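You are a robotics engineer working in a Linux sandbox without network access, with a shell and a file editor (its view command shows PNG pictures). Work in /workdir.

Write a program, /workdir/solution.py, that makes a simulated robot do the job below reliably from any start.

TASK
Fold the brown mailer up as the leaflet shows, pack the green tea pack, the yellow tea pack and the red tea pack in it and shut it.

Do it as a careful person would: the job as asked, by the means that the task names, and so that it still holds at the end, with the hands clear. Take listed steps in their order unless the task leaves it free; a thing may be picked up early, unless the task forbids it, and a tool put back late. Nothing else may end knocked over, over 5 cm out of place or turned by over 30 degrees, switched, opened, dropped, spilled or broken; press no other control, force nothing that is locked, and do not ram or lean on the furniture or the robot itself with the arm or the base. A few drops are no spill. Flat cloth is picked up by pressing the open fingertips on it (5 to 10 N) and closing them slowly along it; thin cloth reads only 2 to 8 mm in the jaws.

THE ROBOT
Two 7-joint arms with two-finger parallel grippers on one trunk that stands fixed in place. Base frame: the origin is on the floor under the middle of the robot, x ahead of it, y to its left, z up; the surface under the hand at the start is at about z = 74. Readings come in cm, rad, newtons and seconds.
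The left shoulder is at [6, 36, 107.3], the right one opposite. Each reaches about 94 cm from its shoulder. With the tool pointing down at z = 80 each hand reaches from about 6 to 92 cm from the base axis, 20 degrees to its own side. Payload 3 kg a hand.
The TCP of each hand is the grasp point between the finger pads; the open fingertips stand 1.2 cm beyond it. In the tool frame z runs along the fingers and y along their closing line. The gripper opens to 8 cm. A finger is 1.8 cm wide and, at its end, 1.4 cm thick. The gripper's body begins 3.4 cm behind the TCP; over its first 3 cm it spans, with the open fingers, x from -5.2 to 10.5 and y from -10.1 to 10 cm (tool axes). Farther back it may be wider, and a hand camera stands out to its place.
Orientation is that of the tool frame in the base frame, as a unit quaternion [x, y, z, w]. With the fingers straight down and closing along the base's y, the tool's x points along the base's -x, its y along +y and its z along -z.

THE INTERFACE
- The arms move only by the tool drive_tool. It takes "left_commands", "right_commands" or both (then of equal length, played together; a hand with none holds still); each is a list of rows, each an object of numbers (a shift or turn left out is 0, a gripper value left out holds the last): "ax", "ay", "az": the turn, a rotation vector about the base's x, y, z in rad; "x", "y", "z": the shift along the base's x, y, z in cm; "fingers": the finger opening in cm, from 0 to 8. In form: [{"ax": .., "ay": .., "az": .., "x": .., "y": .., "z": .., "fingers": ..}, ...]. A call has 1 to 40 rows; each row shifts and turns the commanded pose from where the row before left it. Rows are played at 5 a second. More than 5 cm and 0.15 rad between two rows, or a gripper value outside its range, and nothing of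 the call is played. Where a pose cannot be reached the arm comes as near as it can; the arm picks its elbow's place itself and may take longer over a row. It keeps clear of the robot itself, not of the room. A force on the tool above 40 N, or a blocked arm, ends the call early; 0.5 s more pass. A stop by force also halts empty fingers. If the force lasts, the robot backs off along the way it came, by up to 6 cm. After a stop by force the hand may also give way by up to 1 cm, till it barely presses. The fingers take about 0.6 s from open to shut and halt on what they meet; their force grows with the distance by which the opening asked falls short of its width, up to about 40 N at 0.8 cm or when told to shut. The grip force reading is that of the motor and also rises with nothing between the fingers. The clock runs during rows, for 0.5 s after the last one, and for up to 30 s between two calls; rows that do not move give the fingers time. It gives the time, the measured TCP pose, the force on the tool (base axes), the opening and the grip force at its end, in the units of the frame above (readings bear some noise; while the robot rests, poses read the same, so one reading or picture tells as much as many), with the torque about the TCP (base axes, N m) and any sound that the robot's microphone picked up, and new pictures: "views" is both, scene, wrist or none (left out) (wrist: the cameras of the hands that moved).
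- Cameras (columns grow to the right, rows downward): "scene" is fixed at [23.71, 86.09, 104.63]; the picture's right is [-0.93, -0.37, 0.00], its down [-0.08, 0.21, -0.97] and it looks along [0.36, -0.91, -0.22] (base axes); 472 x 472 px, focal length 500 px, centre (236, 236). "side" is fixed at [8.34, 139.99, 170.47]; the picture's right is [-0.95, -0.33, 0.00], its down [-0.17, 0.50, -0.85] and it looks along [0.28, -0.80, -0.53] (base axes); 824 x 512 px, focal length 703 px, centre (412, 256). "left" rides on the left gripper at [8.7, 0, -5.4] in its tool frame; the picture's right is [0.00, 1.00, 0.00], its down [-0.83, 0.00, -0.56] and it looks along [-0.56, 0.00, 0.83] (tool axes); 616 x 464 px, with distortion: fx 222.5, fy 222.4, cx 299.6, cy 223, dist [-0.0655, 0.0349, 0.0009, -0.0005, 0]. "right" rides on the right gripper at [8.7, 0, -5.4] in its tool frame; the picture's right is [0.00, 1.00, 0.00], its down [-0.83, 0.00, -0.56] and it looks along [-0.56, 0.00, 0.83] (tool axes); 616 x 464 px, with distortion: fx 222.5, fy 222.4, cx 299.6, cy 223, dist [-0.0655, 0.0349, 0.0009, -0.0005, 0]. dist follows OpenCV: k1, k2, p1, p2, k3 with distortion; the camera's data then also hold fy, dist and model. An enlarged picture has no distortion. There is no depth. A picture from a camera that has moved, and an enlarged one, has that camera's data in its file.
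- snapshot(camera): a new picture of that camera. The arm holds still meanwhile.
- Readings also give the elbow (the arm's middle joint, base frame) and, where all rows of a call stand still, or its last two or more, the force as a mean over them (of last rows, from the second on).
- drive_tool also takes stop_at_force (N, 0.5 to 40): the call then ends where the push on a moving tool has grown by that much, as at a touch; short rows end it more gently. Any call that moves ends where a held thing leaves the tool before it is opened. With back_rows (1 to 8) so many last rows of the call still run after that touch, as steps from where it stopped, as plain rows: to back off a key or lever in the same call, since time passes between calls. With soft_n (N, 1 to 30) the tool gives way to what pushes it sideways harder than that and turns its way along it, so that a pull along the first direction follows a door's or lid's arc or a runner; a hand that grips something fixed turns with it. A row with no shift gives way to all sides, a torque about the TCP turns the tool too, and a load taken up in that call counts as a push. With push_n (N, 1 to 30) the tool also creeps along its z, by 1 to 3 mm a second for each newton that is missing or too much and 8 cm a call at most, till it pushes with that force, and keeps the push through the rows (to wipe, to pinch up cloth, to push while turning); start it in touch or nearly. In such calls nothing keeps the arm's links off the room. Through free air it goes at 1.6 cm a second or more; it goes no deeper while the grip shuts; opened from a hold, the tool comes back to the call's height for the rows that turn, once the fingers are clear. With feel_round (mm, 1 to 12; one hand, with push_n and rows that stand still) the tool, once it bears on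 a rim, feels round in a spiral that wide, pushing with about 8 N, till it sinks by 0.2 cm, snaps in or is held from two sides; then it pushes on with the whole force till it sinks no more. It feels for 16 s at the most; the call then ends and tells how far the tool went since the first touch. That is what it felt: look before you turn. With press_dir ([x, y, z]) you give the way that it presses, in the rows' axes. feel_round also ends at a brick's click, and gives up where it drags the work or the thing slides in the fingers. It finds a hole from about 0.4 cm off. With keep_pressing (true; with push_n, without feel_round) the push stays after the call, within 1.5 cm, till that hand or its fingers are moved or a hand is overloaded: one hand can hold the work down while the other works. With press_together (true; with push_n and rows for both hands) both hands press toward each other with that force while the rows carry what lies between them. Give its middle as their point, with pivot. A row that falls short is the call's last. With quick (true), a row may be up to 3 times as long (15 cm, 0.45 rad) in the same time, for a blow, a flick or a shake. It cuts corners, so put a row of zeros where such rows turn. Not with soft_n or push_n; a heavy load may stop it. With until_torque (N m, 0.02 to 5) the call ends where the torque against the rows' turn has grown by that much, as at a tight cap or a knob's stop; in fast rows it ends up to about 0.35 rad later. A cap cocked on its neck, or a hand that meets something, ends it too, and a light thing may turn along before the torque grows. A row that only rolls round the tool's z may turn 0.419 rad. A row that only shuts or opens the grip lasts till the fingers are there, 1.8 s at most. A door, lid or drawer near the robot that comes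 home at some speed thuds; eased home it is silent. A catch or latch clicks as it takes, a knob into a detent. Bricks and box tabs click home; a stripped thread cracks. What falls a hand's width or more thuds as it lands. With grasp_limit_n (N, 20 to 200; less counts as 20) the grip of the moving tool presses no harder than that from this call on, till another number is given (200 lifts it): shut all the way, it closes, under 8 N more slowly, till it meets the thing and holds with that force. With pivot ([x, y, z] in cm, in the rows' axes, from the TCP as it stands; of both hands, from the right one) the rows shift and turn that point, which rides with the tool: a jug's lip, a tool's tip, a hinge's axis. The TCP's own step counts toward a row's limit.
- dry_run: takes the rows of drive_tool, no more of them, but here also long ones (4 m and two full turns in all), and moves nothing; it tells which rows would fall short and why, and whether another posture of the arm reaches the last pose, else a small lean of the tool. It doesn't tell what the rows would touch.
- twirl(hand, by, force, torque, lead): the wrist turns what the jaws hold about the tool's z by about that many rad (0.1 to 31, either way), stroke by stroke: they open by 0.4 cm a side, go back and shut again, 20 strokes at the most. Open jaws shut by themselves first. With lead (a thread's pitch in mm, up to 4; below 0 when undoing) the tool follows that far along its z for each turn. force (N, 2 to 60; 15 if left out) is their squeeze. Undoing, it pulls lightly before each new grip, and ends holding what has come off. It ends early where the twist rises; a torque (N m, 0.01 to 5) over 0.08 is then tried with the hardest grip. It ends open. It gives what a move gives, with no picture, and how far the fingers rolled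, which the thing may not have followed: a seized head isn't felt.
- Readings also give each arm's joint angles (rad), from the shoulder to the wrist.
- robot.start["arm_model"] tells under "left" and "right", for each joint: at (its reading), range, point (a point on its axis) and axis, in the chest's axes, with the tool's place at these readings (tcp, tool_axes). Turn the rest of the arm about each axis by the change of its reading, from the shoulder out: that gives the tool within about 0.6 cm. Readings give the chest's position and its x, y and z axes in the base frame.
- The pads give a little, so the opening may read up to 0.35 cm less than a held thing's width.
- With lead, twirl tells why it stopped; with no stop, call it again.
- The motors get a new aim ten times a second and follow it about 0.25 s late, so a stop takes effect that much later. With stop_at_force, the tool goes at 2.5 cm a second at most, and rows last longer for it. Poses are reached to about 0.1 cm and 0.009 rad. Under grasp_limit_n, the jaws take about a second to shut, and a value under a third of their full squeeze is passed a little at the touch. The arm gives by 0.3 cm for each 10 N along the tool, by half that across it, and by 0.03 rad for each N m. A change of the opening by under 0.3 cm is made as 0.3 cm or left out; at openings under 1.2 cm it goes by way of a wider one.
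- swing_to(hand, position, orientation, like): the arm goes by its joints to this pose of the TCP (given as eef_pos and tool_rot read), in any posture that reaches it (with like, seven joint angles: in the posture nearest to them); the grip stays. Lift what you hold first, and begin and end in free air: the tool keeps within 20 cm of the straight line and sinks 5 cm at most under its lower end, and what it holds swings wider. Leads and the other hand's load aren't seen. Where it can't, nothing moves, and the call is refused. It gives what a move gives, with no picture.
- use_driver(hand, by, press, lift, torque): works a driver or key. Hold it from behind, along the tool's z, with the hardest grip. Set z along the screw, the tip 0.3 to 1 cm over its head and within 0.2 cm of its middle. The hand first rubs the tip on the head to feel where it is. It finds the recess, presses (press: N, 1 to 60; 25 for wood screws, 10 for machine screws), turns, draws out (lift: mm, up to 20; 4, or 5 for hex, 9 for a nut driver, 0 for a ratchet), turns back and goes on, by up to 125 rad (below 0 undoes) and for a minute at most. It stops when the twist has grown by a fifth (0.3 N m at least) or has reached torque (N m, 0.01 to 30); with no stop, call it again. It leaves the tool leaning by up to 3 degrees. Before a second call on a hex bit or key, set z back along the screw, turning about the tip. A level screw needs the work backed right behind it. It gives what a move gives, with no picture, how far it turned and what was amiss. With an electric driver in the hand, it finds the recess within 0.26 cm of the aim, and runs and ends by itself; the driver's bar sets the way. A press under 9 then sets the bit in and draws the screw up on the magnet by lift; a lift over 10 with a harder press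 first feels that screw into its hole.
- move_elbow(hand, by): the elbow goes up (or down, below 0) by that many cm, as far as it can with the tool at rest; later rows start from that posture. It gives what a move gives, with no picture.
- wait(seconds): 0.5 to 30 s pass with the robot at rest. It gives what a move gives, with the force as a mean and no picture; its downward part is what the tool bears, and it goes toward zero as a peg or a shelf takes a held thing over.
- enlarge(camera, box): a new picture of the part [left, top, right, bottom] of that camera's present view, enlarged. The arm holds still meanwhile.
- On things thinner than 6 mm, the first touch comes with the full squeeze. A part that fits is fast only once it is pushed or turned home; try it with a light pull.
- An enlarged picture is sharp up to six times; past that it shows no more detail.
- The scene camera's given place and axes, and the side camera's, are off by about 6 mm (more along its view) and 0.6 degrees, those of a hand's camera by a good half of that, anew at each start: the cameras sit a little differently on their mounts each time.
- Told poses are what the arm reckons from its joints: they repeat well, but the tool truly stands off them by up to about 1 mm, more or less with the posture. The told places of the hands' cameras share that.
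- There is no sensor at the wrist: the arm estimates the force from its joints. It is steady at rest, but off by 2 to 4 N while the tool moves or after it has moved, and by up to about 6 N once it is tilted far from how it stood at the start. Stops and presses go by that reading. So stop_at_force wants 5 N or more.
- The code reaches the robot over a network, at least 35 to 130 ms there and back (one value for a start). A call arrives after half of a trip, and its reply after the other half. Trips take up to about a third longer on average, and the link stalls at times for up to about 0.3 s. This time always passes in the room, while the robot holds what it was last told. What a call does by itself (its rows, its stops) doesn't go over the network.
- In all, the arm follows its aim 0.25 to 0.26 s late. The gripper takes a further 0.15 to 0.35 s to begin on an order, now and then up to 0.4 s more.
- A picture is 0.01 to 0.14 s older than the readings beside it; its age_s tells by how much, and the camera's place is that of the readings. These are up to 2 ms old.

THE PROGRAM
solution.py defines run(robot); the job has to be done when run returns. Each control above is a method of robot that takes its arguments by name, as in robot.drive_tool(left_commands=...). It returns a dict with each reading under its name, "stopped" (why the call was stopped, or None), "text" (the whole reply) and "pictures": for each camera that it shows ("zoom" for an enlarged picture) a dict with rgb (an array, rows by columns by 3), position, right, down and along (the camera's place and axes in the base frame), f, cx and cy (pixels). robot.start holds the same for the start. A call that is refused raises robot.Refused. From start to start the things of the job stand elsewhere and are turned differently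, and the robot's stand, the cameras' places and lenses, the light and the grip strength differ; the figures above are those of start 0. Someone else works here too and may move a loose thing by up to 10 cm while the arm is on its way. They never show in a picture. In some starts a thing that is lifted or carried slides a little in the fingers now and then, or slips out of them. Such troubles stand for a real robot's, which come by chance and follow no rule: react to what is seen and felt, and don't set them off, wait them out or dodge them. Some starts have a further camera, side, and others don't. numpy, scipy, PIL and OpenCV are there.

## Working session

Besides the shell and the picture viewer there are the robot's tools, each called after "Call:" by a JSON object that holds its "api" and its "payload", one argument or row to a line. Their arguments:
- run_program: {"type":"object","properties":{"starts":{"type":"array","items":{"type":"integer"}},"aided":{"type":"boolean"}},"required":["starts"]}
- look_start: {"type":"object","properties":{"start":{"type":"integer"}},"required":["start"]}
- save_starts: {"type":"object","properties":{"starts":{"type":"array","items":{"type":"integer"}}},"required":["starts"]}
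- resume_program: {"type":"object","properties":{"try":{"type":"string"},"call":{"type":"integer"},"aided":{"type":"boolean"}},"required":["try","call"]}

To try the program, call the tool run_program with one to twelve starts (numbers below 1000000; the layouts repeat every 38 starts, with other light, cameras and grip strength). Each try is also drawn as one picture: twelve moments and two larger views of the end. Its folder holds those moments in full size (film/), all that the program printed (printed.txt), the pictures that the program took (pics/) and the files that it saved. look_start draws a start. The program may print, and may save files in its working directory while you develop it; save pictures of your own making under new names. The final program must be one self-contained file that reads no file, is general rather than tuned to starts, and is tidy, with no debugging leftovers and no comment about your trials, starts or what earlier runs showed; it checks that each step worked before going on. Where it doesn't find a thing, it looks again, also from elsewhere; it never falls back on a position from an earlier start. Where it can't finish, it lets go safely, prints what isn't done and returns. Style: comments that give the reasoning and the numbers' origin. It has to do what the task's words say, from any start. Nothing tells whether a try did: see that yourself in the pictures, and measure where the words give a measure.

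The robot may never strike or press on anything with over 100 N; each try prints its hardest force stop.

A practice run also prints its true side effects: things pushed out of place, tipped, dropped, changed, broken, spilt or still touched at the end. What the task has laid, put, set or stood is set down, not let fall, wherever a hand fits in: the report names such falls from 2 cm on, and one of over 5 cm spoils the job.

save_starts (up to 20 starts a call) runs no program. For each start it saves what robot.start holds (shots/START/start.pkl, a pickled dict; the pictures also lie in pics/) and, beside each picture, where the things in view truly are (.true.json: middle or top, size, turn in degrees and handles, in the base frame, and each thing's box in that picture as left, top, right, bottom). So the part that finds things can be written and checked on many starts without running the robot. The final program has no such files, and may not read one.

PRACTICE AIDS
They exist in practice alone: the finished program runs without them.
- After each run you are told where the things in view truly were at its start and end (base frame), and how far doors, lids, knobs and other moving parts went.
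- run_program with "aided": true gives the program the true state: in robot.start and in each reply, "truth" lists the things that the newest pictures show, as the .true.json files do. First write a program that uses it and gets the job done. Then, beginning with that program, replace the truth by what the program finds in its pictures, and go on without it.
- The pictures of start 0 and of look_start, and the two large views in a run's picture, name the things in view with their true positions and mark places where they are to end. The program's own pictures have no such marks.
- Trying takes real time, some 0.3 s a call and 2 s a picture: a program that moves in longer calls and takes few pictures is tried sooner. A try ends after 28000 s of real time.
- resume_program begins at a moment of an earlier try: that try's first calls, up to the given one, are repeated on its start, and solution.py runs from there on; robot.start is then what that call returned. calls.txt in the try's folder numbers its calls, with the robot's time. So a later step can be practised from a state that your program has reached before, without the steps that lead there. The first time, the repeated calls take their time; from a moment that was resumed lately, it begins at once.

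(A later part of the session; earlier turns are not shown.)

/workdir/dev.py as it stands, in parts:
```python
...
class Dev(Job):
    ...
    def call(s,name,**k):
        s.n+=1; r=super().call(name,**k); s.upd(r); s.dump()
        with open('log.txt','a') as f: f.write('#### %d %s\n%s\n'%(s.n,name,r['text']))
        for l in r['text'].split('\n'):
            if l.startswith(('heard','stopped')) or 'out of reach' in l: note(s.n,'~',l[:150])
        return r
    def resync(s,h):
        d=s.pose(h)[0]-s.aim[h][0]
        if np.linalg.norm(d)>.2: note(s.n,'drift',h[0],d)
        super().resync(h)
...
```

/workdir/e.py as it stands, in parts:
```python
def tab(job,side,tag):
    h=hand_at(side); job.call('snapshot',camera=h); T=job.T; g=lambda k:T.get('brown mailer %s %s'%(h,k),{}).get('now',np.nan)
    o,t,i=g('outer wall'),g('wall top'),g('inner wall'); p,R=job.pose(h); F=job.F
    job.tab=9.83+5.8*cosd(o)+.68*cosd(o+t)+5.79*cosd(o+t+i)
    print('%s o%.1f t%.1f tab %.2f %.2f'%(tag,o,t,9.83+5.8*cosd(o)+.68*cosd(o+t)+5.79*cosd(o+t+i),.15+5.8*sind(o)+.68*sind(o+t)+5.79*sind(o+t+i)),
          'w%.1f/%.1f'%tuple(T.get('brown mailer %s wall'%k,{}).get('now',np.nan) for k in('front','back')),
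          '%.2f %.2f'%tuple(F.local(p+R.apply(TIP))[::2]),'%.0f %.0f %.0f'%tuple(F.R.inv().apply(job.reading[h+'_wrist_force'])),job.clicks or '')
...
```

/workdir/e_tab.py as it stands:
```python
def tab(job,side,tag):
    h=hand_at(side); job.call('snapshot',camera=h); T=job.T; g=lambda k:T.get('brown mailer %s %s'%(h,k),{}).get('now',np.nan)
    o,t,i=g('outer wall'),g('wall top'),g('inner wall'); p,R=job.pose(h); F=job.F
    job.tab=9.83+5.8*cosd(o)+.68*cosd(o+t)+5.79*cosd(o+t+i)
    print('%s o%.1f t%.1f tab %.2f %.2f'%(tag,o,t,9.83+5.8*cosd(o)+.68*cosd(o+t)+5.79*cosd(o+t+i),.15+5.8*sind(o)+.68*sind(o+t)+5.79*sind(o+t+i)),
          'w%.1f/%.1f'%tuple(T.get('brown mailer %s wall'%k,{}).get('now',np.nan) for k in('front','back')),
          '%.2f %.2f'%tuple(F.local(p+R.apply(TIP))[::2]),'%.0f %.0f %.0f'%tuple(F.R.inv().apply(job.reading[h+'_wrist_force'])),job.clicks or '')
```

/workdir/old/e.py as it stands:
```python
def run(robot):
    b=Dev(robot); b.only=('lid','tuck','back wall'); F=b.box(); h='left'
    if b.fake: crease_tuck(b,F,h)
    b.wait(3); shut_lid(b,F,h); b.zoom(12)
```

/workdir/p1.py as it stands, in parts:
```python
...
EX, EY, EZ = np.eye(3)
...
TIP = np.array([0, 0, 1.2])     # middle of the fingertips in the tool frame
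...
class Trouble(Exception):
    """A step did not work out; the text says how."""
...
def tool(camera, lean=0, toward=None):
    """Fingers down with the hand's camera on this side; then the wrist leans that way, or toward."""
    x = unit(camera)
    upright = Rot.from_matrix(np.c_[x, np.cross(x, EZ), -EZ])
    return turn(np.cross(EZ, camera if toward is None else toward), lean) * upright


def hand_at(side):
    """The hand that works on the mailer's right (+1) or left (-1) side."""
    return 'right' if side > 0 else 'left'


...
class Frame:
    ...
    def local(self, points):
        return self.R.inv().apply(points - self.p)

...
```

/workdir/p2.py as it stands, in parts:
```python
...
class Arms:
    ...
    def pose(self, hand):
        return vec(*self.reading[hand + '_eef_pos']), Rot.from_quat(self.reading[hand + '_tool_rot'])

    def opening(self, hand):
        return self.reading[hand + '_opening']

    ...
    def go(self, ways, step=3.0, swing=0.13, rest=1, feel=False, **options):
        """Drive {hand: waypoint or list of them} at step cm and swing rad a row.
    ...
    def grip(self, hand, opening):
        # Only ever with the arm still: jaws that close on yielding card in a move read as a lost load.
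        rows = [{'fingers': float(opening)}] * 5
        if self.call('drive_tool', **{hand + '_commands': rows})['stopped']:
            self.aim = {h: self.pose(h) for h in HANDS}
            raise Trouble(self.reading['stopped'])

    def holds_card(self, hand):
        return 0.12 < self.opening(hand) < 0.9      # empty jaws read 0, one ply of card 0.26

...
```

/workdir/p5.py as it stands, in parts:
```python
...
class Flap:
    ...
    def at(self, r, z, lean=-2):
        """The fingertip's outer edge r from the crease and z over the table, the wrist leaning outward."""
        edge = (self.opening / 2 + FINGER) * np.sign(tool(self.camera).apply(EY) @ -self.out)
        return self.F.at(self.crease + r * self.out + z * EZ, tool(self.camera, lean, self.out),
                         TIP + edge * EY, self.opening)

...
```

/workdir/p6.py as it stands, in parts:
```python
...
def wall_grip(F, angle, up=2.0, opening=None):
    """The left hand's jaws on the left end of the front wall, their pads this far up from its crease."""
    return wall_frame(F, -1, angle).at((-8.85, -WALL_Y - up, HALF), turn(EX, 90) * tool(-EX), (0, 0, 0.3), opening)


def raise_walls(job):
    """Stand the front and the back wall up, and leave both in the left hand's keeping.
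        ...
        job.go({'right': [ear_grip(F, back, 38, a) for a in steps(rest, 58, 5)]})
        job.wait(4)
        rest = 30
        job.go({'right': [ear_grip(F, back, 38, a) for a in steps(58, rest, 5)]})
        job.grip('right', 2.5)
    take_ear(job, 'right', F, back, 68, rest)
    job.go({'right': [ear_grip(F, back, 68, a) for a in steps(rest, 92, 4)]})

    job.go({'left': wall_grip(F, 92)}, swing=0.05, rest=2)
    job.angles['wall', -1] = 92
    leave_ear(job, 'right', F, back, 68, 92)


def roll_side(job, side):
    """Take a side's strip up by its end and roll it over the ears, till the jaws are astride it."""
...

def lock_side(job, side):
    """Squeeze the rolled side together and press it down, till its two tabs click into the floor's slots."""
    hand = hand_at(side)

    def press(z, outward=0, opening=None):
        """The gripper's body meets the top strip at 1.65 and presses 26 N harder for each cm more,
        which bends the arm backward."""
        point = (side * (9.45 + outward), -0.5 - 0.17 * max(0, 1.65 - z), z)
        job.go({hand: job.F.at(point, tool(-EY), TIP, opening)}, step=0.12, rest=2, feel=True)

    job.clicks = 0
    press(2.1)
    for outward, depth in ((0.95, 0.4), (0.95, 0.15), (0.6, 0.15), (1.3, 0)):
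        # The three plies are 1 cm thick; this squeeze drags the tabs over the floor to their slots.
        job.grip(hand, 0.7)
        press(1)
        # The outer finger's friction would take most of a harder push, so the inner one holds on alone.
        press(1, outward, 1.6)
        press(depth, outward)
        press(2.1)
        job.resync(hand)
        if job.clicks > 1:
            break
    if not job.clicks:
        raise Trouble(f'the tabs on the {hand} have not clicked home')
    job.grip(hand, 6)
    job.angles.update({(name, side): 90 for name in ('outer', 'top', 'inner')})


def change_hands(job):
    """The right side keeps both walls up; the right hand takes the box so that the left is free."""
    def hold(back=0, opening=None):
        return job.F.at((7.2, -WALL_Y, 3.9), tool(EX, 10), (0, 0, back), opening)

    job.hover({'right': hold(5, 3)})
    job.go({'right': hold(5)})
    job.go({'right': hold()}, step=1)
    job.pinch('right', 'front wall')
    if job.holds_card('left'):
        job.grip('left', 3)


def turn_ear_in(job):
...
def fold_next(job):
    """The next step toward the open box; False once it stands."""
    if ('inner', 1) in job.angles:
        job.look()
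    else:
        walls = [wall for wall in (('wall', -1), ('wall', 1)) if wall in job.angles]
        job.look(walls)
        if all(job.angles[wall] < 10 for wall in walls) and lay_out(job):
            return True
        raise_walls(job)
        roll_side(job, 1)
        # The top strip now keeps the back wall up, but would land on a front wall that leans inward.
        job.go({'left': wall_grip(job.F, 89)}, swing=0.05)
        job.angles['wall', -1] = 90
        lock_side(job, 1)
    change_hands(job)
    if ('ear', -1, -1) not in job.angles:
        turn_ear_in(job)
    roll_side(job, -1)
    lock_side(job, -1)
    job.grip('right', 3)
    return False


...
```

Call:
{"api": "resume_program", "payload": {
  "try": "109_start18",
  "call": 125,
  "aided": true
}}

```text
start 18: the program ran to its end; ended at 337 s after 76 calls; force stops 0; side effects: parcel front is still touched; parcel left front ear is still touched; parcel right side is still touched; parcel right inner is still touched; parcel right roll is still touched; picture: runs/111_start18/film.png
truly, at the start (base frame, cm): brown mailer middle [55.4, -2.9, 74.1], turned -88.0 degrees; green tea pack middle [71.9, 24.2, 75.5], turned -17.0 degrees; brown mailer inside top [55.8, -2.9, 74.3], turned -88.0 degrees; yellow tea pack middle [80.5, -32.2, 75.5], turned 80.0 degrees; red tea pack middle [70.2, -40.5, 75.5], turned 92.0 degrees; brown mailer left inner wall middle [54.7, 16.2, 74.1], turned to 0.0 degrees (shut 90.0, open 0.0); brown mailer left wall top middle [54.8, 13.1, 74.1], turned to 0.0 degrees (shut 90.0, open 0.0); brown mailer left front ear middle [46.3, 8.9, 74.1], turned to -0.0 degrees (shut 90.0, open 0.0); brown mailer left outer wall middle [54.9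, 9.8, 74.1], turned to -0.0 degrees (shut 90.0, open 0.0); brown mailer right inner wall middle [56.1, -22.1, 74.1], turned to 0.0 degrees (shut 90.0, open 0.0); brown mailer right wall top middle [55.9, -18.9, 74.1], turned to 0.0 degrees (shut 90.0, open 0.0); brown mailer left back ear middle [63.6, 9.5, 74.1], turned to 0.0 degrees (shut 90.0, open 0.0); brown mailer right outer wall middle [55.8, -15.7, 74.1], turned to -0.0 degrees (shut 90.0, open 0.0); brown mailer right back ear middle [64.5, -14.7, 74.1], turned to 0.0 degrees (shut 90.0, open 0.0); brown mailer front wall middle [46.6, -3.2, 74.1], turned to 0.0 degrees (shut 90.0, open 0.0); brown mailer right front ear middle [47.1, -15.3, 74.1], turned to -0.0 degrees (shut 90.0, open 0.0)
truly, at the end (base frame, cm): brown mailer middle [51.3, 0.2, 74.1], turned -105.0 degrees; green tea pack middle [74.1, 26.0, 75.5], turned -17.0 degrees; brown mailer inside top [51.7, 0.1, 74.3], turned -105.0 degrees; red tea pack middle [70.2, -40.5, 75.5], turned 92.0 degrees; brown mailer right outer wall middle [48.9, -9.3, 77.1], turned to 90.4 degrees (shut 90.0, open 0.0); brown mailer right inner wall middle [49.0, -8.7, 77.4], turned to 117.8 degrees (shut 90.0, open 0.0); brown mailer right front ear middle [45.7, -8.2, 76.9], turned to 89.9 degrees (shut 90.0, open 0.0); brown mailer left front ear middle [48.7, 13.4, 76.9], turned to -0.1 degrees (shut 90.0, open 0.0); brown mailer right wall top middle [48.9, -9.0, 80.1], turned to 61.9 degrees (shut 90.0, open 0.0); brown mailer right back ear middle [52.5, -9.9, 77.2], turned to 89.9 degrees (shut 90.0, open 0.0); brown mailer left outer wall middle [54.6, 12.5, 74.2], turned to 0.8 degrees (shut 90.0, open 0.0); brown mailer front wall middle [45.6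, 1.7, 77.0], turned to 89.4 degrees (shut 90.0, open 0.0); brown mailer left wall top middle [55.4, 15.7, 74.2], turned to -0.0 degrees (shut 90.0, open 0.0); brown mailer left back ear middle [57.3, 8.4, 77.2], turned to 91.3 degrees (shut 90.0, open 0.0); brown mailer back wall middle [57.4, -1.4, 77.0], turned to 82.3 degrees (shut 90.0, open 0.0); brown mailer right lid wing middle [55.8, -12.2, 85.7], turned to 0.2 degrees (shut 90.0, open 0.0)
truly, parts that move: brown mailer left inner wall turns from 90 (shut) to 0 (open) degrees: 0 at the start, 0 to 0 on the way, 0 at the end; brown mailer left wall top turns from 90 (shut) to 0 (open) degrees: 0 at the start, 0 to 0 on the way, -0 at the end; brown mailer left front ear turns from 90 (shut) to 0 (open) degrees: -0 at the start, -0.5 to 0.6 on the way, -0.1 at the end; brown mailer left outer wall turns from 90 (shut) to 0 (open) degrees: -0 at the start, -0.1 to 0.8 on the way, 0.8 at the end; brown mailer right inner wall turns from 90 (shut) to 0 (open) degrees: 0 at the start, 0 to 119.3 on the way, 117.8 at the end; brown mailer right wall top turns from 90 (shut) to 0 (open) degrees: 0 at the start, 0 to 67.3 on the way, 61.9 at the end; brown mailer left back ear turns from 90 (shut) to 0 (open) degrees: 0 at the start, 0 to 92.1 on the way, 91.3 at the end; brown mailer right outer wall turns from 90 (shut) to 0 (open) degrees: -0 at the start, -0 to 90.5 on the way, 90.4 at the end
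91.4 1.32 walls o0.1 t0.0 tab 22.10 0.17 w91.1/85.2 9.47 5.39 -0 -2 1 
174
91.1 1.30 rolled o88.5 t63.7 tab 6.01 1.56 w90.7/80.7 9.49 2.61 -1 -1 3 
91.1 1.30 wall91.3 o88.1 t63.8 tab 6.03 1.58 w90.6/80.7 9.52 2.61 -1 -0 3 
90.5 1.30 wall90.6 o88.1 t63.6 tab 6.01 1.59 w90.1/80.7 9.51 2.61 -1 -1 3 
90.1 1.30 wall90.0 o88.1 t63.5 tab 6.01 1.59 w89.6/80.7 9.51 2.60 -1 -0 3 
89.9 1.31 sq o90.4 t60.2 tab 9.19 0.49 w89.5/81.7 9.51 2.02 1 -1 2 
89.8 1.30 pressed o90.4 t60.5 tab 9.20 0.49 w89.5/81.9 9.49 1.79 2 -2 11 
89.8 1.30 pressed o90.4 t60.6 tab 9.19 0.49 w89.5/82.0 9.48 1.79 2 -0 18 
89.8 1.30 pressed o90.4 t60.8 tab 9.19 0.49 w89.5/82.1 9.48 1.78 4 -2 26 
89.8 1.30 pressed o90.4 t61.8 tab 9.19 0.48 w89.4/82.3 9.48 1.76 3 -2 33
```

```bash
cd /workdir && python - <<'E'
s=open('p6.py').read()
s=s.replace('wall_grip(F, 92)','wall_grip(F, 94)')
a=s.index('def lock_side'); b=s.index('def change_hands')
new='''def lock_side(job, side):
    """Squeeze the rolled side together and press it down, till its two tabs click into the floor's slots."""
    hand = hand_at(side)

    def press(z, outward=0, opening=None):
        """The gripper's body meets the top strip at 1.65 and presses 26 N harder for each cm more,
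        which bends the arm backward."""
        point = (side * (9.45 + outward), -0.5 - 0.17 * max(0, 1.65 - z), z)
        job.go({hand: job.F.at(point, tool(-EY), TIP, opening)}, step=0.12, rest=2, feel=True)

    job.clicks = 0
    press(2.1)
    # The three plies are 1 cm thick; this squeeze drags the tabs over the floor to their slots.
    job.grip(hand, 0.7)
    press(0.7)
    if side > 0:    # the top strip may have landed on the front wall, which leans inward
        job.go({'left': wall_grip(job.F, 89)}, swing=0.006, feel=True)
        job.angles['wall', -1] = 90
    # The outer finger's friction takes most of such a push, so the inner one goes on alone.
    for outward, depth in ((0.6, 0.6), (0.9, 0.4), (0.7, 0.2), (1.1, 0.1)):
        if job.clicks < 2:
            job.grip(hand, 0.7)
        job.grip(hand, 1.6)
        press(2.1, outward * (job.clicks < 2))
        press(depth, outward * (job.clicks < 2))
        press(2.1)
        job.resync(hand)
        if job.clicks > 1:
            break
    if not job.clicks:
        raise Trouble(f'the tabs on the {hand} have not clicked home')
    job.grip(hand, 6)
    job.angles.update({(name, side): 90 for name in ('outer', 'top', 'inner')})


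'''
s=s[:a]+new+s[b:]
s=s.replace('''        # The top strip now keeps the back wall up, but would land on a front wall that leans inward.
        job.go({'left': wall_grip(job.F, 89)}, swing=0.05)
        job.angles['wall', -1] = 90
''','')
open('p6.py','w').write(s)
E
cat e_tab.py > e.py && cat >> e.py <<'E'
def run(robot):
    job=Dev(robot); side=1; hand=hand_at(side); F=job.F
    def L(tag):
        job.call('snapshot',camera='left'); p,R=job.pose('left'); print('%.1f %.2f'%(90-57.3*(F.R.inv()*R).apply(EZ)[1],F.local(p)[2]-1.2),end=' '); tab(job,side,tag)
    raise_walls(job); job.go({'left': wall_grip(F, 96)}, swing=0.05, rest=2); L('walls'); roll_side(job,1)
    def mid(z,X=9.45,o=None): return F.at((side * X, -.5 - 0.17 * max(0, 1.65 - z), z), tool(-EY),TIP,o)
    print(job.n); L('rolled')
    job.go({hand:mid(2.1)},step=.3); job.grip(hand,.7); job.go({hand: mid(.7)}, step=0.12, feel=True); L('pressed')
    for a in (94,93,92,91,90,89):
        job.go({'left': wall_grip(F, a)}, swing=0.01, rest=2); L('wall%.1f'%a)
E
./mk res 109_start18 125 e.py
```

```text
(no output)
```

Call:
{"api": "resume_program", "payload": {
  "try": "109_start18",
  "call": 125,
  "aided": true
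}}

```text
start 18: the program ran to its end; ended at 340 s after 75 calls; force stops 0; side effects: parcel front is still touched; parcel left front ear is still touched; parcel right side is still touched; parcel right inner is still touched; picture: runs/112_start18/film.png
truly, at the start (base frame, cm): brown mailer middle [55.4, -2.9, 74.1], turned -88.0 degrees; green tea pack middle [71.9, 24.2, 75.5], turned -17.0 degrees; brown mailer inside top [55.8, -2.9, 74.3], turned -88.0 degrees; yellow tea pack middle [80.5, -32.2, 75.5], turned 80.0 degrees; red tea pack middle [70.2, -40.5, 75.5], turned 92.0 degrees; brown mailer left inner wall middle [54.7, 16.2, 74.1], turned to 0.0 degrees (shut 90.0, open 0.0); brown mailer left wall top middle [54.8, 13.1, 74.1], turned to 0.0 degrees (shut 90.0, open 0.0); brown mailer left front ear middle [46.3, 8.9, 74.1], turned to -0.0 degrees (shut 90.0, open 0.0); brown mailer left outer wall middle [54.9, 9.8, 74.1], turned to -0.0 degrees (shut 90.0, open 0.0); brown mailer right inner wall middle [56.1, -22.1, 74.1], turned to 0.0 degrees (shut 90.0, open 0.0); brown mailer right wall top middle [55.9, -18.9, 74.1], turned to 0.0 degrees (shut 90.0, open 0.0); brown mailer left back ear middle [63.6, 9.5, 74.1], turned to 0.0 degrees (shut 90.0, open 0.0); brown mailer right outer wall middle [55.8, -15.7, 74.1], turned to -0.0 degrees (shut 90.0, open 0.0); brown mailer right back ear middle [64.5, -14.7, 74.1], turned to 0.0 degrees (shut 90.0, open 0.0); brown mailer front wall middle [46.6, -3.2, 74.1], turned to 0.0 degrees (shut 90.0, open 0.0); brown mailer right front ear middle [47.1, -15.3, 74.1], turned to -0.0 degrees (shut 90.0, open 0.0)
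truly, at the end (base frame, cm): brown mailer middle [51.6, 0.2, 74.1], turned -103.0 degrees; green tea pack middle [74.1, 26.0, 75.5], turned -17.0 degrees; brown mailer inside top [52.0, 0.1, 74.3], turned -103.0 degrees; red tea pack middle [70.2, -40.5, 75.5], turned 92.0 degrees; brown mailer right outer wall middle [49.3, -9.3, 77.1], turned to 90.1 degrees (shut 90.0, open 0.0); brown mailer right inner wall middle [49.5, -8.7, 77.3], turned to 111.2 degrees (shut 90.0, open 0.0); brown mailer right front ear middle [46.1, -8.3, 77.0], turned to 89.6 degrees (shut 90.0, open 0.0); brown mailer left front ear middle [48.6, 13.4, 76.9], turned to 1.5 degrees (shut 90.0, open 0.0); brown mailer right wall top middle [49.4, -9.0, 80.1], turned to 68.9 degrees (shut 90.0, open 0.0); brown mailer right back ear middle [53.0, -9.9, 77.2], turned to 89.6 degrees (shut 90.0, open 0.0); brown mailer left outer wall middle [54.6, 12.6, 74.2], turned to 0.7 degrees (shut 90.0, open 0.0); brown mailer front wall middle [45.8, 1.6, 77.0], turned to 88.2 degrees (shut 90.0, open 0.0); brown mailer left wall top middle [55.3, 15.8, 74.2], turned to -0.0 degrees (shut 90.0, open 0.0); brown mailer left back ear middle [57.3, 8.6, 77.2], turned to 91.3 degrees (shut 90.0, open 0.0); brown mailer back wall middle [57.7, -1.2, 77.0], turned to 82.8 degrees (shut 90.0, open 0.0); brown mailer left inner wall middle [56.0, 18.9, 74.3], turned to 0.0 degrees (shut 90.0, open 0.0)
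truly, parts that move: brown mailer left inner wall turns from 90 (shut) to 0 (open) degrees: 0 at the start, 0 to 0 on the way, 0 at the end; brown mailer left wall top turns from 90 (shut) to 0 (open) degrees: 0 at the start, 0 to 0 on the way, -0 at the end; brown mailer left front ear turns from 90 (shut) to 0 (open) degrees: -0 at the start, -0.5 to 1.6 on the way, 1.5 at the end; brown mailer left outer wall turns from 90 (shut) to 0 (open) degrees: -0 at the start, -0.1 to 0.7 on the way, 0.7 at the end; brown mailer right inner wall turns from 90 (shut) to 0 (open) degrees: 0 at the start, 0 to 112 on the way, 111.2 at the end; brown mailer right wall top turns from 90 (shut) to 0 (open) degrees: 0 at the start, 0 to 70.8 on the way, 68.9 at the end; brown mailer left back ear turns from 90 (shut) to 0 (open) degrees: 0 at the start, 0 to 92.9 on the way, 91.3 at the end; brown mailer right outer wall turns from 90 (shut) to 0 (open) degrees: -0 at the start, -0 to 90.3 on the way, 90.1 at the end
94.1 1.61 walls o0.1 t0.0 tab 22.10 0.17 w92.0/26.4 9.43 5.34 -1 1 1 
175
94.0 1.58 rolled o89.7 t69.8 tab 6.04 1.35 w91.4/88.8 9.49 2.60 -2 -1 2 
92.7 1.32 pressed o90.1 t68.1 tab 9.20 0.41 w91.5/88.8 9.48 1.76 4 -9 32 
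92.7 1.30 wall94.0 o90.1 t68.2 tab 9.20 0.41 w91.5/88.8 9.47 1.74 3 -9 32 
92.4 1.29 wall93.0 o90.1 t68.2 tab 9.20 0.41 w91.5/88.8 9.45 1.73 3 -9 32 
91.9 1.29 wall92.0 o90.0 t68.3 tab 9.20 0.41 w91.4/88.8 9.45 1.73 2 -6 29 
90.8 1.30 wall91.0 o90.1 t68.4 tab 9.20 0.41 w90.3/88.8 9.43 1.72 2 -6 30 
89.8 1.30 wall90.0 o90.1 t68.6 tab 9.20 0.41 w89.2/88.8 9.42 1.72 2 -6 29 
88.8 1.31 wall89.0 o90.1 t68.9 tab 9.21 0.40 w88.2/82.8 9.42 1.72 1 -6 29
```

```bash
cd /workdir && python - <<'E'
s=open('p6.py').read()
a=s.index("    job.clicks = 0\n    press(2.1)"); b=s.index("    if not job.clicks:")
new='''    job.clicks = 0
    press(2.1)
    for outward, depth in ((0.85, 0.5), (0.7, 0.3), (1.0, 0.3), (0.5, 0.1)):
        # The three plies are 1 cm thick; this squeeze drags the tabs over the floor to their slots.
        job.grip(hand, 0.7)
        press(0.9)
        # The outer finger's friction takes most of that push, so the inner one now holds the wall alone.
        job.grip(hand, 1.6)
        press(2.1)
        press(2.1, outward)
        press(depth, outward)
        if job.angles['wall', -1] > 90:     # the top strip may have landed on it
            job.go({'left': wall_grip(job.F, 89)}, swing=0.008, feel=True)
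            job.angles['wall', -1] = 90
        press(2.1)
        job.resync(hand)
        if job.clicks > 1:
            break
'''
s=s[:a]+new+s[b:]
s=s.replace('''    if job.holds_card('left'):
        job.grip('left', 3)
''','''    if job.holds_card('left'):
        job.grip('left', 3)
    job.angles['wall', -1] = 90
''')
open('p6.py','w').write(s)
E
cat e_tab.py > e.py && cat >> e.py <<'E'
def run(robot):
    job=Dev(robot); side=1; job.aim['left']=wall_grip(job.F,96)[:2] if 0 else job.aim['left']
    go,grip=job.go,job.grip
    def g1(*a,**k): r=go(*a,**k); job.call('snapshot',camera='left'); tab(job,side,'go'+list(a[0])[0][0]); return r
    def g2(h,o): grip(h,o); tab(job,side,'grip%.1f %.2f'%(o,job.opening(h)))
    job.go,job.grip=g1,g2
    lock_side(job,side)
E
./mk res 112_start18 175 e.py
```

```text
(no output)
```

Call:
{"api": "resume_program", "payload": {
  "try": "112_start18",
  "call": 175,
  "aided": true
}}

```text
start 18: the program ran to its end; ended at 354 s after 28 calls; force stops 0; side effects: parcel front is still touched; parcel left front ear is still touched; picture: runs/113_start18/film.png
truly, at the start (base frame, cm): brown mailer middle [55.4, -2.9, 74.1], turned -88.0 degrees; green tea pack middle [71.9, 24.2, 75.5], turned -17.0 degrees; brown mailer inside top [55.8, -2.9, 74.3], turned -88.0 degrees; yellow tea pack middle [80.5, -32.2, 75.5], turned 80.0 degrees; red tea pack middle [70.2, -40.5, 75.5], turned 92.0 degrees; brown mailer left inner wall middle [54.7, 16.2, 74.1], turned to 0.0 degrees (shut 90.0, open 0.0); brown mailer left wall top middle [54.8, 13.1, 74.1], turned to 0.0 degrees (shut 90.0, open 0.0); brown mailer left front ear middle [46.3, 8.9, 74.1], turned to -0.0 degrees (shut 90.0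, open 0.0); brown mailer left outer wall middle [54.9, 9.8, 74.1], turned to -0.0 degrees (shut 90.0, open 0.0); brown mailer right inner wall middle [56.1, -22.1, 74.1], turned to 0.0 degrees (shut 90.0, open 0.0); brown mailer right wall top middle [55.9, -18.9, 74.1], turned to 0.0 degrees (shut 90.0, open 0.0); brown mailer left back ear middle [63.6, 9.5, 74.1], turned to 0.0 degrees (shut 90.0, open 0.0); brown mailer right outer wall middle [55.8, -15.7, 74.1], turned to -0.0 degrees (shut 90.0, open 0.0); brown mailer right back ear middle [64.5, -14.7, 74.1], turned to 0.0 degrees (shut 90.0, open 0.0); brown mailer front wall middle [46.6, -3.2, 74.1], turned to 0.0 degrees (shut 90.0, open 0.0); brown mailer right front ear middle [47.1, -15.3, 74.1], turned to -0.0 degrees (shut 90.0, open 0.0)
truly, at the end (base frame, cm): brown mailer middle [51.1, 0.1, 74.2], turned -105.0 degrees; green tea pack middle [74.1, 26.0, 75.5], turned -17.0 degrees; brown mailer inside top [51.5, 0.0, 74.3], turned -105.0 degrees; red tea pack middle [70.2, -40.5, 75.5], turned 92.0 degrees; brown mailer right inner wall middle [48.8, -8.7, 77.2], turned to 89.4 degrees (shut 90.0, open 0.0); brown mailer right outer wall middle [48.6, -9.4, 77.1], turned to 89.5 degrees (shut 90.0, open 0.0); brown mailer right wall top middle [48.7, -9.1, 80.0], turned to 89.9 degrees (shut 90.0, open 0.0); brown mailer right front ear middle [45.5, -8.2, 77.0], turned to 89.5 degrees (shut 90.0, open 0.0); brown mailer left front ear middle [48.6, 13.3, 76.9], turned to 0.5 degrees (shut 90.0, open 0.0); brown mailer right back ear middle [52.0, -10.0, 77.1], turned to 89.5 degrees (shut 90.0, open 0.0); brown mailer left outer wall middle [54.4, 12.4, 74.2], turned to 0.7 degrees (shut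 90.0, open 0.0); brown mailer front wall middle [45.4, 1.6, 77.1], turned to 90.3 degrees (shut 90.0, open 0.0); brown mailer left back ear middle [56.9, 8.4, 77.1], turned to 91.3 degrees (shut 90.0, open 0.0); brown mailer left wall top middle [55.2, 15.6, 74.2], turned to -0.0 degrees (shut 90.0, open 0.0); brown mailer right lid wing middle [54.7, -12.0, 85.9], turned to 0.2 degrees (shut 90.0, open 0.0); brown mailer back wall middle [57.0, -1.4, 77.1], turned to 86.6 degrees (shut 90.0, open 0.0)
truly, parts that move: brown mailer left inner wall turns from 90 (shut) to 0 (open) degrees: 0 at the start, 0 to 0 on the way, 0 at the end; brown mailer left wall top turns from 90 (shut) to 0 (open) degrees: 0 at the start, 0 to 0 on the way, -0 at the end; brown mailer left front ear turns from 90 (shut) to 0 (open) degrees: -0 at the start, -0.5 to 1.1 on the way, 0.5 at the end; brown mailer left outer wall turns from 90 (shut) to 0 (open) degrees: -0 at the start, -0.1 to 0.7 on the way, 0.7 at the end; brown mailer right inner wall turns from 90 (shut) to 0 (open) degrees: 0 at the start, 0 to 111.5 on the way, 89.4 at the end; brown mailer right wall top turns from 90 (shut) to 0 (open) degrees: 0 at the start, 0 to 91.1 on the way, 89.9 at the end; brown mailer left back ear turns from 90 (shut) to 0 (open) degrees: 0 at the start, 0 to 93 on the way, 91.3 at the end; brown mailer right outer wall turns from 90 (shut) to 0 (open) degrees: -0 at the start, -0 to 90.3 on the way, 89.5 at the end
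gor o89.5 t71.1 tab 6.27 1.20 w91.4/nan 9.44 2.10 -1 -1 3 
grip0.7 0.91 o90.0 t68.8 tab 9.20 0.41 w91.5/nan 9.49 2.06 1 -3 2 
gor o90.0 t68.6 tab 9.20 0.41 w91.5/nan 9.47 1.85 4 -8 28 
grip1.6 1.61 o89.7 t66.4 tab 8.68 0.46 w91.5/nan 9.44 1.99 -1 1 1 
gor o89.5 t69.3 tab 8.61 0.44 w91.5/nan 9.37 2.02 -2 1 -0 
gor o90.0 t68.5 tab 9.20 0.41 w91.5/nan 10.01 2.04 -7 -2 -1 
gor o89.9 t70.7 tab 9.16 0.39 w91.5/nan 10.01 1.65 -3 -8 31 
gol o89.6 t91.1 tab 9.19 0.15 w90.1/nan 9.93 1.47 -5 -6 25 2
gor o89.5 t89.9 tab 9.08 0.17 w90.2/nan 9.45 2.13 0 -0 1 2
grip6.0 5.95 o89.5 t89.9 tab 9.08 0.17 w90.3/nan 9.47 2.13 0 -0 1 2
```

```bash
cd /workdir && sed -i 's/for outward, depth in ((0.85, 0.5), (0.7, 0.3), (1.0, 0.3), (0.5, 0.1)):/for outward, depth in ((0.75, 0.6), (0.65, 0.35), (0.95, 0.35), (0.5, 0.15)):/' p6.py && ./mk dev
```

```text
(no output)
```

Call:
{"api": "run_program", "payload": {
  "starts": [13,15,17,20],
  "aided": true
}}

```text
start 13: the program ran to its end; ended at 972 s after 465 calls; force stops 0; side effects: none; picture: runs/114_start13/film.png
truly, at the start (base frame, cm): brown mailer middle [58.1, -1.9, 74.1], turned -85.0 degrees; green tea pack middle [57.3, 26.9, 75.5], turned 72.0 degrees; brown mailer inside top [58.5, -1.9, 74.3], turned -85.0 degrees; yellow tea pack middle [66.4, -37.0, 75.5], turned 53.0 degrees; red tea pack middle [78.6, -23.9, 75.5], turned 179.0 degrees; brown mailer right front ear middle [50.4, -14.7, 74.1], turned to -0.0 degrees (shut 90.0, open 0.0); brown mailer right inner wall middle [59.6, -21.0, 74.1], turned to 0.0 degrees (shut 90.0, open 0.0); brown mailer right wall top middle [59.4, -17.8, 74.1], turned to 0.0 degrees (shut 90.0, open 0.0); brown mailer right outer wall middle [59.1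, -14.6, 74.1], turned to -0.0 degrees (shut 90.0, open 0.0); brown mailer left inner wall middle [56.5, 17.2, 74.1], turned to 0.0 degrees (shut 90.0, open 0.0); brown mailer left wall top middle [56.8, 14.0, 74.1], turned to 0.0 degrees (shut 90.0, open 0.0); brown mailer left front ear middle [48.4, 9.5, 74.1], turned to -0.0 degrees (shut 90.0, open 0.0); brown mailer left outer wall middle [57.0, 10.8, 74.1], turned to -0.0 degrees (shut 90.0, open 0.0); brown mailer right back ear middle [67.7, -13.3, 74.1], turned to 0.0 degrees (shut 90.0, open 0.0); brown mailer left back ear middle [65.7, 10.9, 74.1], turned to 0.0 degrees (shut 90.0, open 0.0); brown mailer front wall middle [49.3, -2.6, 74.1], turned to 0.0 degrees (shut 90.0, open 0.0)
truly, at the end (base frame, cm): brown mailer middle [54.6, -0.5, 74.1], turned -103.0 degrees; green tea pack middle [55.9, 5.3, 75.8], turned 77.0 degrees; yellow tea pack middle [55.1, 0.8, 75.8], turned 77.0 degrees; red tea pack middle [53.9, -4.7, 75.8], turned 77.0 degrees; brown mailer right wall top middle [52.4, -9.8, 80.0], turned to 88.2 degrees (shut 90.0, open 0.0); brown mailer left wall top middle [56.8, 8.8, 80.0], turned to 88.5 degrees (shut 90.0, open 0.0); brown mailer right outer wall middle [52.3, -10.1, 77.1], turned to 89.5 degrees (shut 90.0, open 0.0); brown mailer right lid wing middle [52.6, -8.9, 77.6], turned to 93.2 degrees (shut 90.0, open 0.0); brown mailer right back ear middle [55.5, -10.5, 76.9], turned to 89.5 degrees (shut 90.0, open 0.0); brown mailer right inner wall middle [52.5, -9.4, 77.1], turned to 91.0 degrees (shut 90.0, open 0.0); brown mailer left front ear middle [53.5, 9.5, 77.0], turned to 89.5 degrees (shut 90.0, open 0.0); brown mailer left outer wall middle [56.8, 9.1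, 77.1], turned to 89.5 degrees (shut 90.0, open 0.0); brown mailer left lid wing middle [56.6, 7.9, 77.6], turned to 90.5 degrees (shut 90.0, open 0.0); brown mailer left inner wall middle [56.7, 8.4, 77.1], turned to 90.8 degrees (shut 90.0, open 0.0); brown mailer left back ear middle [59.9, 8.0, 76.9], turned to 89.5 degrees (shut 90.0, open 0.0); brown mailer lid middle [54.6, -0.5, 79.7], turned to 91.2 degrees (shut 90.0, open 0.0)
truly, parts that move: brown mailer right front ear turns from 90 (shut) to 0 (open) degrees: -0 at the start, -0 to 155.6 on the way, 89.5 at the end; brown mailer right inner wall turns from 90 (shut) to 0 (open) degrees: 0 at the start, 0 to 107.2 on the way, 91 at the end; brown mailer right wall top turns from 90 (shut) to 0 (open) degrees: 0 at the start, 0 to 89.9 on the way, 88.2 at the end; brown mailer right outer wall turns from 90 (shut) to 0 (open) degrees: -0 at the start, -0 to 89.9 on the way, 89.5 at the end; brown mailer left inner wall turns from 90 (shut) to 0 (open) degrees: 0 at the start, 0 to 109.2 on the way, 90.8 at the end; brown mailer left wall top turns from 90 (shut) to 0 (open) degrees: 0 at the start, -0.1 to 89.5 on the way, 88.5 at the end; brown mailer left front ear turns from 90 (shut) to 0 (open) degrees: -0 at the start, -1.1 to 157.6 on the way, 89.5 at the end; brown mailer left outer wall turns from 90 (shut) to 0 (open) degrees: -0 at the start, -0 to 90.1 on the way, 89.5 at the end
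done 465

start 15: the program ran to its end; ended at 927 s after 441 calls; force stops 0; side effects: none; picture: runs/114_start15/film.png
truly, at the start (base frame, cm): brown mailer middle [47.0, -11.9, 74.1], turned -61.0 degrees; green tea pack middle [62.5, 20.8, 75.5], turned -22.0 degrees; brown mailer inside top [47.4, -11.8, 74.3], turned -61.0 degrees; yellow tea pack middle [49.7, -44.4, 75.5], turned 116.0 degrees; red tea pack middle [64.1, -38.6, 75.5], turned 160.0 degrees; brown mailer left lid wing middle [57.2, 6.0, 74.1], turned to 0.0 degrees (shut 90.0, open 0.0); brown mailer right front ear middle [45.3, -26.7, 74.1], turned to -0.0 degrees (shut 90.0, open 0.0); brown mailer lid middle [62.3, -3.5, 74.1], turned to -0.0 degrees (shut 90.0, open 0.0); brown mailer left back ear middle [48.8, 2.8, 74.1], turned to 0.0 degrees (shut 90.0, open 0.0); brown mailer back wall middle [54.7, -7.7, 74.1], turned to -0.0 degrees (shut 90.0, open 0.0); brown mailer tuck flap middle [69.5, 0.5, 74.1], turned to -0.0 degrees (shut 90.0, open 0.0); brown mailer right inner wall middle [56.3, -28.7, 74.1], turned to 0.0 degrees (shut 90.0, open 0.0); brown mailer right wall top middle [54.7, -25.9, 74.1], turned to 0.0 degrees (shut 90.0, open 0.0); brown mailer right outer wall middle [53.2, -23.1, 74.1], turned to -0.0 degrees (shut 90.0, open 0.0); brown mailer left outer wall middle [40.9, -0.8, 74.1], turned to -0.0 degrees (shut 90.0, open 0.0); brown mailer right lid wing middle [67.6, -13.0, 74.1], turned to 0.0 degrees (shut 90.0, open 0.0)
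truly, at the end (base frame, cm): brown mailer middle [53.7, -0.5, 74.1], turned -105.0 degrees; green tea pack middle [55.2, 5.2, 75.8], turned 75.0 degrees; brown mailer inside top [54.1, -0.6, 74.3], turned -105.0 degrees; yellow tea pack middle [54.0, 1.3, 75.8], turned 75.0 degrees; red tea pack middle [52.6, -4.5, 75.8], turned 74.0 degrees; brown mailer right wall top middle [51.2, -9.7, 80.0], turned to 88.2 degrees (shut 90.0, open 0.0); brown mailer left wall top middle [56.2, 8.7, 80.0], turned to 88.8 degrees (shut 90.0, open 0.0); brown mailer right outer wall middle [51.1, -10.0, 77.1], turned to 89.5 degrees (shut 90.0, open 0.0); brown mailer right lid wing middle [51.4, -8.8, 77.8], turned to 92.9 degrees (shut 90.0, open 0.0); brown mailer right back ear middle [54.3, -10.5, 76.9], turned to 89.5 degrees (shut 90.0, open 0.0); brown mailer right inner wall middle [51.3, -9.3, 77.1], turned to 91.1 degrees (shut 90.0, open 0.0); brown mailer left front ear middle [53.0, 9.5, 77.0], turned to 89.5 degrees (shut 90.0, open 0.0); brown mailer right front ear middle [48.0, -8.8, 77.0], turned to 89.5 degrees (shut 90.0, open 0.0); brown mailer left outer wall middle [56.3, 9.0, 77.1], turned to 89.5 degrees (shut 90.0, open 0.0); brown mailer left lid wing middle [55.9, 7.8, 77.8], turned to 93.0 degrees (shut 90.0, open 0.0); brown mailer left inner wall middle [56.1, 8.3, 77.1], turned to 90.5 degrees (shut 90.0, open 0.0)
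truly, parts that move: brown mailer left lid wing turns from 90 (shut) to 0 (open) degrees: 0 at the start, 0 to 158.6 on the way, 93 at the end; brown mailer right front ear turns from 90 (shut) to 0 (open) degrees: -0 at the start, -0 to 157.4 on the way, 89.5 at the end; brown mailer lid turns from 90 (shut) to 0 (open) degrees: -0 at the start, -1.3 to 88.8 on the way, 88.8 at the end; brown mailer left back ear turns from 90 (shut) to 0 (open) degrees: 0 at the start, 0 to 157.8 on the way, 89.5 at the end; brown mailer back wall turns from 90 (shut) to 0 (open) degrees: -0 at the start, -0 to 91.3 on the way, 91 at the end; brown mailer tuck flap turns from 90 (shut) to 0 (open) degrees: -0 at the start, -0.2 to 111.7 on the way, 90.8 at the end; brown mailer right inner wall turns from 90 (shut) to 0 (open) degrees: 0 at the start, 0 to 110.4 on the way, 91.1 at the end; brown mailer right wall top turns from 90 (shut) to 0 (open) degrees: 0 at the start, 0 to 90 on the way, 88.2 at the end
Trying again, as the left hand has not got the green pack.
done 441

start 17: the program ran to its end; ended at 880 s after 438 calls; force stops 0; side effects: none; picture: runs/114_start17/film.png
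truly, at the start (base frame, cm): brown mailer middle [50.2, 6.8, 74.1], turned -86.0 degrees; green tea pack middle [48.0, 37.8, 75.5], turned -171.0 degrees; brown mailer inside top [50.6, 6.8, 74.3], turned -86.0 degrees; yellow tea pack middle [64.1, -25.7, 75.5], turned 89.0 degrees; red tea pack middle [67.5, -16.0, 75.5], turned -171.0 degrees; brown mailer left back ear middle [58.0, 19.4, 74.1], turned to 0.0 degrees (shut 90.0, open 0.0); brown mailer left wall top middle [49.1, 22.7, 74.1], turned to 0.0 degrees (shut 90.0, open 0.0); brown mailer left outer wall middle [49.3, 19.5, 74.1], turned to -0.0 degrees (shut 90.0, open 0.0); brown mailer left inner wall middle [48.9, 25.9, 74.1], turned to 0.0 degrees (shut 90.0, open 0.0); brown mailer left lid wing middle [67.0, 18.8, 74.1], turned to 0.0 degrees (shut 90.0, open 0.0); brown mailer left front ear middle [40.7, 18.2, 74.1], turned to -0.0 degrees (shut 90.0, open 0.0); brown mailer back wall middle [59.0, 7.4, 74.1], turned to -0.0 degrees (shut 90.0, open 0.0); brown mailer right inner wall middle [51.6, -12.4, 74.1], turned to 0.0 degrees (shut 90.0, open 0.0); brown mailer lid middle [67.6, 8.0, 74.1], turned to -0.0 degrees (shut 90.0, open 0.0); brown mailer right wall top middle [51.4, -9.2, 74.1], turned to 0.0 degrees (shut 90.0, open 0.0); brown mailer front wall middle [41.5, 6.1, 74.1], turned to 0.0 degrees (shut 90.0, open 0.0)
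truly, at the end (base frame, cm): brown mailer middle [54.1, -0.5, 74.1], turned -106.0 degrees; green tea pack middle [55.8, 5.3, 75.8], turned -106.0 degrees; brown mailer inside top [54.5, -0.6, 74.3], turned -106.0 degrees; yellow tea pack middle [54.5, 1.0, 75.8], turned 74.0 degrees; red tea pack middle [52.7, -4.4, 75.8], turned 74.0 degrees; brown mailer right wall top middle [51.5, -9.7, 80.0], turned to 88.9 degrees (shut 90.0, open 0.0); brown mailer left wall top middle [56.7, 8.7, 80.0], turned to 87.5 degrees (shut 90.0, open 0.0); brown mailer right outer wall middle [51.4, -10.0, 77.1], turned to 89.5 degrees (shut 90.0, open 0.0); brown mailer right back ear middle [54.6, -10.5, 76.9], turned to 89.5 degrees (shut 90.0, open 0.0); brown mailer right lid wing middle [51.7, -8.7, 77.7], turned to 94.6 degrees (shut 90.0, open 0.0); brown mailer right inner wall middle [51.6, -9.3, 77.1], turned to 90.4 degrees (shut 90.0, open 0.0); brown mailer left front ear middle [53.5, 9.6, 77.0], turned to 89.5 degrees (shut 90.0, open 0.0); brown mailer right front ear middle [48.3, -8.8, 77.0], turned to 89.5 degrees (shut 90.0, open 0.0); brown mailer left outer wall middle [56.8, 9.0, 77.1], turned to 89.5 degrees (shut 90.0, open 0.0); brown mailer left lid wing middle [56.4, 7.8, 77.7], turned to 92.9 degrees (shut 90.0, open 0.0); brown mailer left inner wall middle [56.6, 8.3, 77.1], turned to 91.8 degrees (shut 90.0, open 0.0)
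truly, parts that move: brown mailer left back ear turns from 90 (shut) to 0 (open) degrees: 0 at the start, 0 to 158 on the way, 89.5 at the end; brown mailer left wall top turns from 90 (shut) to 0 (open) degrees: 0 at the start, -0.1 to 88.9 on the way, 87.5 at the end; brown mailer left outer wall turns from 90 (shut) to 0 (open) degrees: -0 at the start, -0 to 90 on the way, 89.5 at the end; brown mailer left inner wall turns from 90 (shut) to 0 (open) degrees: 0 at the start, 0 to 109.9 on the way, 91.8 at the end; brown mailer left lid wing turns from 90 (shut) to 0 (open) degrees: 0 at the start, 0 to 158.7 on the way, 92.9 at the end; brown mailer left front ear turns from 90 (shut) to 0 (open) degrees: -0 at the start, -0.7 to 158.8 on the way, 89.5 at the end; brown mailer back wall turns from 90 (shut) to 0 (open) degrees: -0 at the start, -0 to 91.3 on the way, 91.2 at the end; brown mailer right inner wall turns from 90 (shut) to 0 (open) degrees: 0 at the start, 0 to 108.4 on the way, 90.4 at the end
done 438

start 20: the program ran to its end; ended at 859 s after 421 calls; force stops 0; side effects: none; picture: runs/114_start20/film.png
truly, at the start (base frame, cm): brown mailer middle [55.3, 1.6, 74.1], turned -79.0 degrees; green tea pack middle [69.2, 38.8, 75.5], turned 112.0 degrees; brown mailer inside top [55.7, 1.7, 74.3], turned -79.0 degrees; yellow tea pack middle [62.2, -33.7, 75.5], turned 123.0 degrees; red tea pack middle [49.3, -26.9, 75.5], turned -174.0 degrees; brown mailer left back ear middle [61.4, 15.1, 74.1], turned to 0.0 degrees (shut 90.0, open 0.0); brown mailer left lid wing middle [70.4, 15.6, 74.1], turned to 0.0 degrees (shut 90.0, open 0.0); brown mailer left wall top middle [52.1, 17.3, 74.1], turned to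 0.0 degrees (shut 90.0, open 0.0); brown mailer left outer wall middle [52.8, 14.1, 74.1], turned to -0.0 degrees (shut 90.0, open 0.0); brown mailer left inner wall middle [51.5, 20.4, 74.1], turned to 0.0 degrees (shut 90.0, open 0.0); brown mailer right inner wall middle [59.0, -17.2, 74.1], turned to 0.0 degrees (shut 90.0, open 0.0); brown mailer right wall top middle [58.4, -14.1, 74.1], turned to 0.0 degrees (shut 90.0, open 0.0); brown mailer back wall middle [63.9, 3.3, 74.1], turned to -0.0 degrees (shut 90.0, open 0.0); brown mailer right outer wall middle [57.8, -10.9, 74.1], turned to -0.0 degrees (shut 90.0, open 0.0); brown mailer lid middle [72.4, 5.0, 74.1], turned to -0.0 degrees (shut 90.0, open 0.0); brown mailer left front ear middle [44.4, 11.7, 74.1], turned to -0.0 degrees (shut 90.0, open 0.0)
truly, at the end (base frame, cm): brown mailer middle [51.7, -0.8, 74.1], turned -103.0 degrees; green tea pack middle [53.5, 4.9, 75.8], turned 76.0 degrees; brown mailer inside top [52.1, -0.9, 74.3], turned -103.0 degrees; yellow tea pack middle [52.6, 0.9, 75.8], turned 76.0 degrees; red tea pack middle [51.1, -5.1, 75.8], turned 78.0 degrees; brown mailer right wall top middle [49.5, -10.1, 80.0], turned to 88.3 degrees (shut 90.0, open 0.0); brown mailer left wall top middle [53.9, 8.5, 80.0], turned to 87.4 degrees (shut 90.0, open 0.0); brown mailer right outer wall middle [49.4, -10.4, 77.1], turned to 89.5 degrees (shut 90.0, open 0.0); brown mailer right back ear middle [52.7, -10.8, 76.9], turned to 89.5 degrees (shut 90.0, open 0.0); brown mailer right lid wing middle [49.7, -9.2, 77.7], turned to 91.6 degrees (shut 90.0, open 0.0); brown mailer right inner wall middle [49.6, -9.7, 77.1], turned to 91.0 degrees (shut 90.0, open 0.0); brown mailer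 left front ear middle [50.7, 9.2, 77.0], turned to 89.5 degrees (shut 90.0, open 0.0); brown mailer right front ear middle [46.3, -9.3, 77.0], turned to 89.5 degrees (shut 90.0, open 0.0); brown mailer left outer wall middle [54.0, 8.8, 77.1], turned to 89.5 degrees (shut 90.0, open 0.0); brown mailer left lid wing middle [53.7, 7.6, 77.7], turned to 93.4 degrees (shut 90.0, open 0.0); brown mailer left inner wall middle [53.8, 8.1, 77.1], turned to 91.9 degrees (shut 90.0, open 0.0)
truly, parts that move: brown mailer left back ear turns from 90 (shut) to 0 (open) degrees: 0 at the start, 0 to 155.6 on the way, 89.5 at the end; brown mailer left lid wing turns from 90 (shut) to 0 (open) degrees: 0 at the start, 0 to 159.3 on the way, 93.4 at the end; brown mailer left wall top turns from 90 (shut) to 0 (open) degrees: 0 at the start, 0 to 90.3 on the way, 87.4 at the end; brown mailer left outer wall turns from 90 (shut) to 0 (open) degrees: -0 at the start, -0 to 89.9 on the way, 89.5 at the end; brown mailer left inner wall turns from 90 (shut) to 0 (open) degrees: 0 at the start, 0 to 108.6 on the way, 91.9 at the end; brown mailer right inner wall turns from 90 (shut) to 0 (open) degrees: 0 at the start, 0 to 110 on the way, 91 at the end; brown mailer right wall top turns from 90 (shut) to 0 (open) degrees: 0 at the start, 0 to 90 on the way, 88.3 at the end; brown mailer back wall turns from 90 (shut) to 0 (open) degrees: -0 at the start, -0 to 91.3 on the way, 91.2 at the end
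done 421
```

```bash
cd /workdir && python nv.py 114
```

```text
## 114_start13 (45,94,-60,64) 16:asg 32:asr 49:ear 74:slide 91:ear 116:ear 141:ear 166:walls 199:roll1 213:lock1 cc 224 top89 bw88 224:ch 234:ear4 244:roll- 258:lock- cc 268 top89 bw88 278:ing 302:iny 332:inr 358:wing1 384:wing- 410:t1 430:t2 446:shut lid92
## 114_start15 (35,84,-65,59) 15:asg 32:ear 57:slide 74:ear 99:ear 124:walls 157:roll1 171:lock1 cc 182 top89 bw87 182:ch 192:ear4 202:roll- 216:lock- cc 226 top89 bw88 236:ing 243:LET_GO 254:ing 278:iny 308:inr 334:wing1 360:wing- 386:t1 406:t2 422:shut lid94
## 114_start17 (40,86,-50,74) 14:asy 30:asr 47:ear 72:slide 89:ear 114:ear 139:walls 172:roll1 186:lock1 cc 197 top89 bw87 197:ch 207:ear4 217:roll- 231:lock- cc 241 top88 bw87 251:ing 275:iny 305:inr 331:wing1 RLW=95 357:wing- 383:t1 403:t2 419:shut lid92
## 114_start20 (40,88,-60,64) 14:asr 31:ear 56:slide 73:ear 98:ear 123:walls 156:roll1 170:lock1 cc 181 top89 bw87 181:ch 191:ear4 201:roll- 215:lock- cc 225 top88 bw88 235:ing 258:iny 288:inr 314:wing1 340:wing- 366:t1 TF=26 386:t2 402:shut lid88
```

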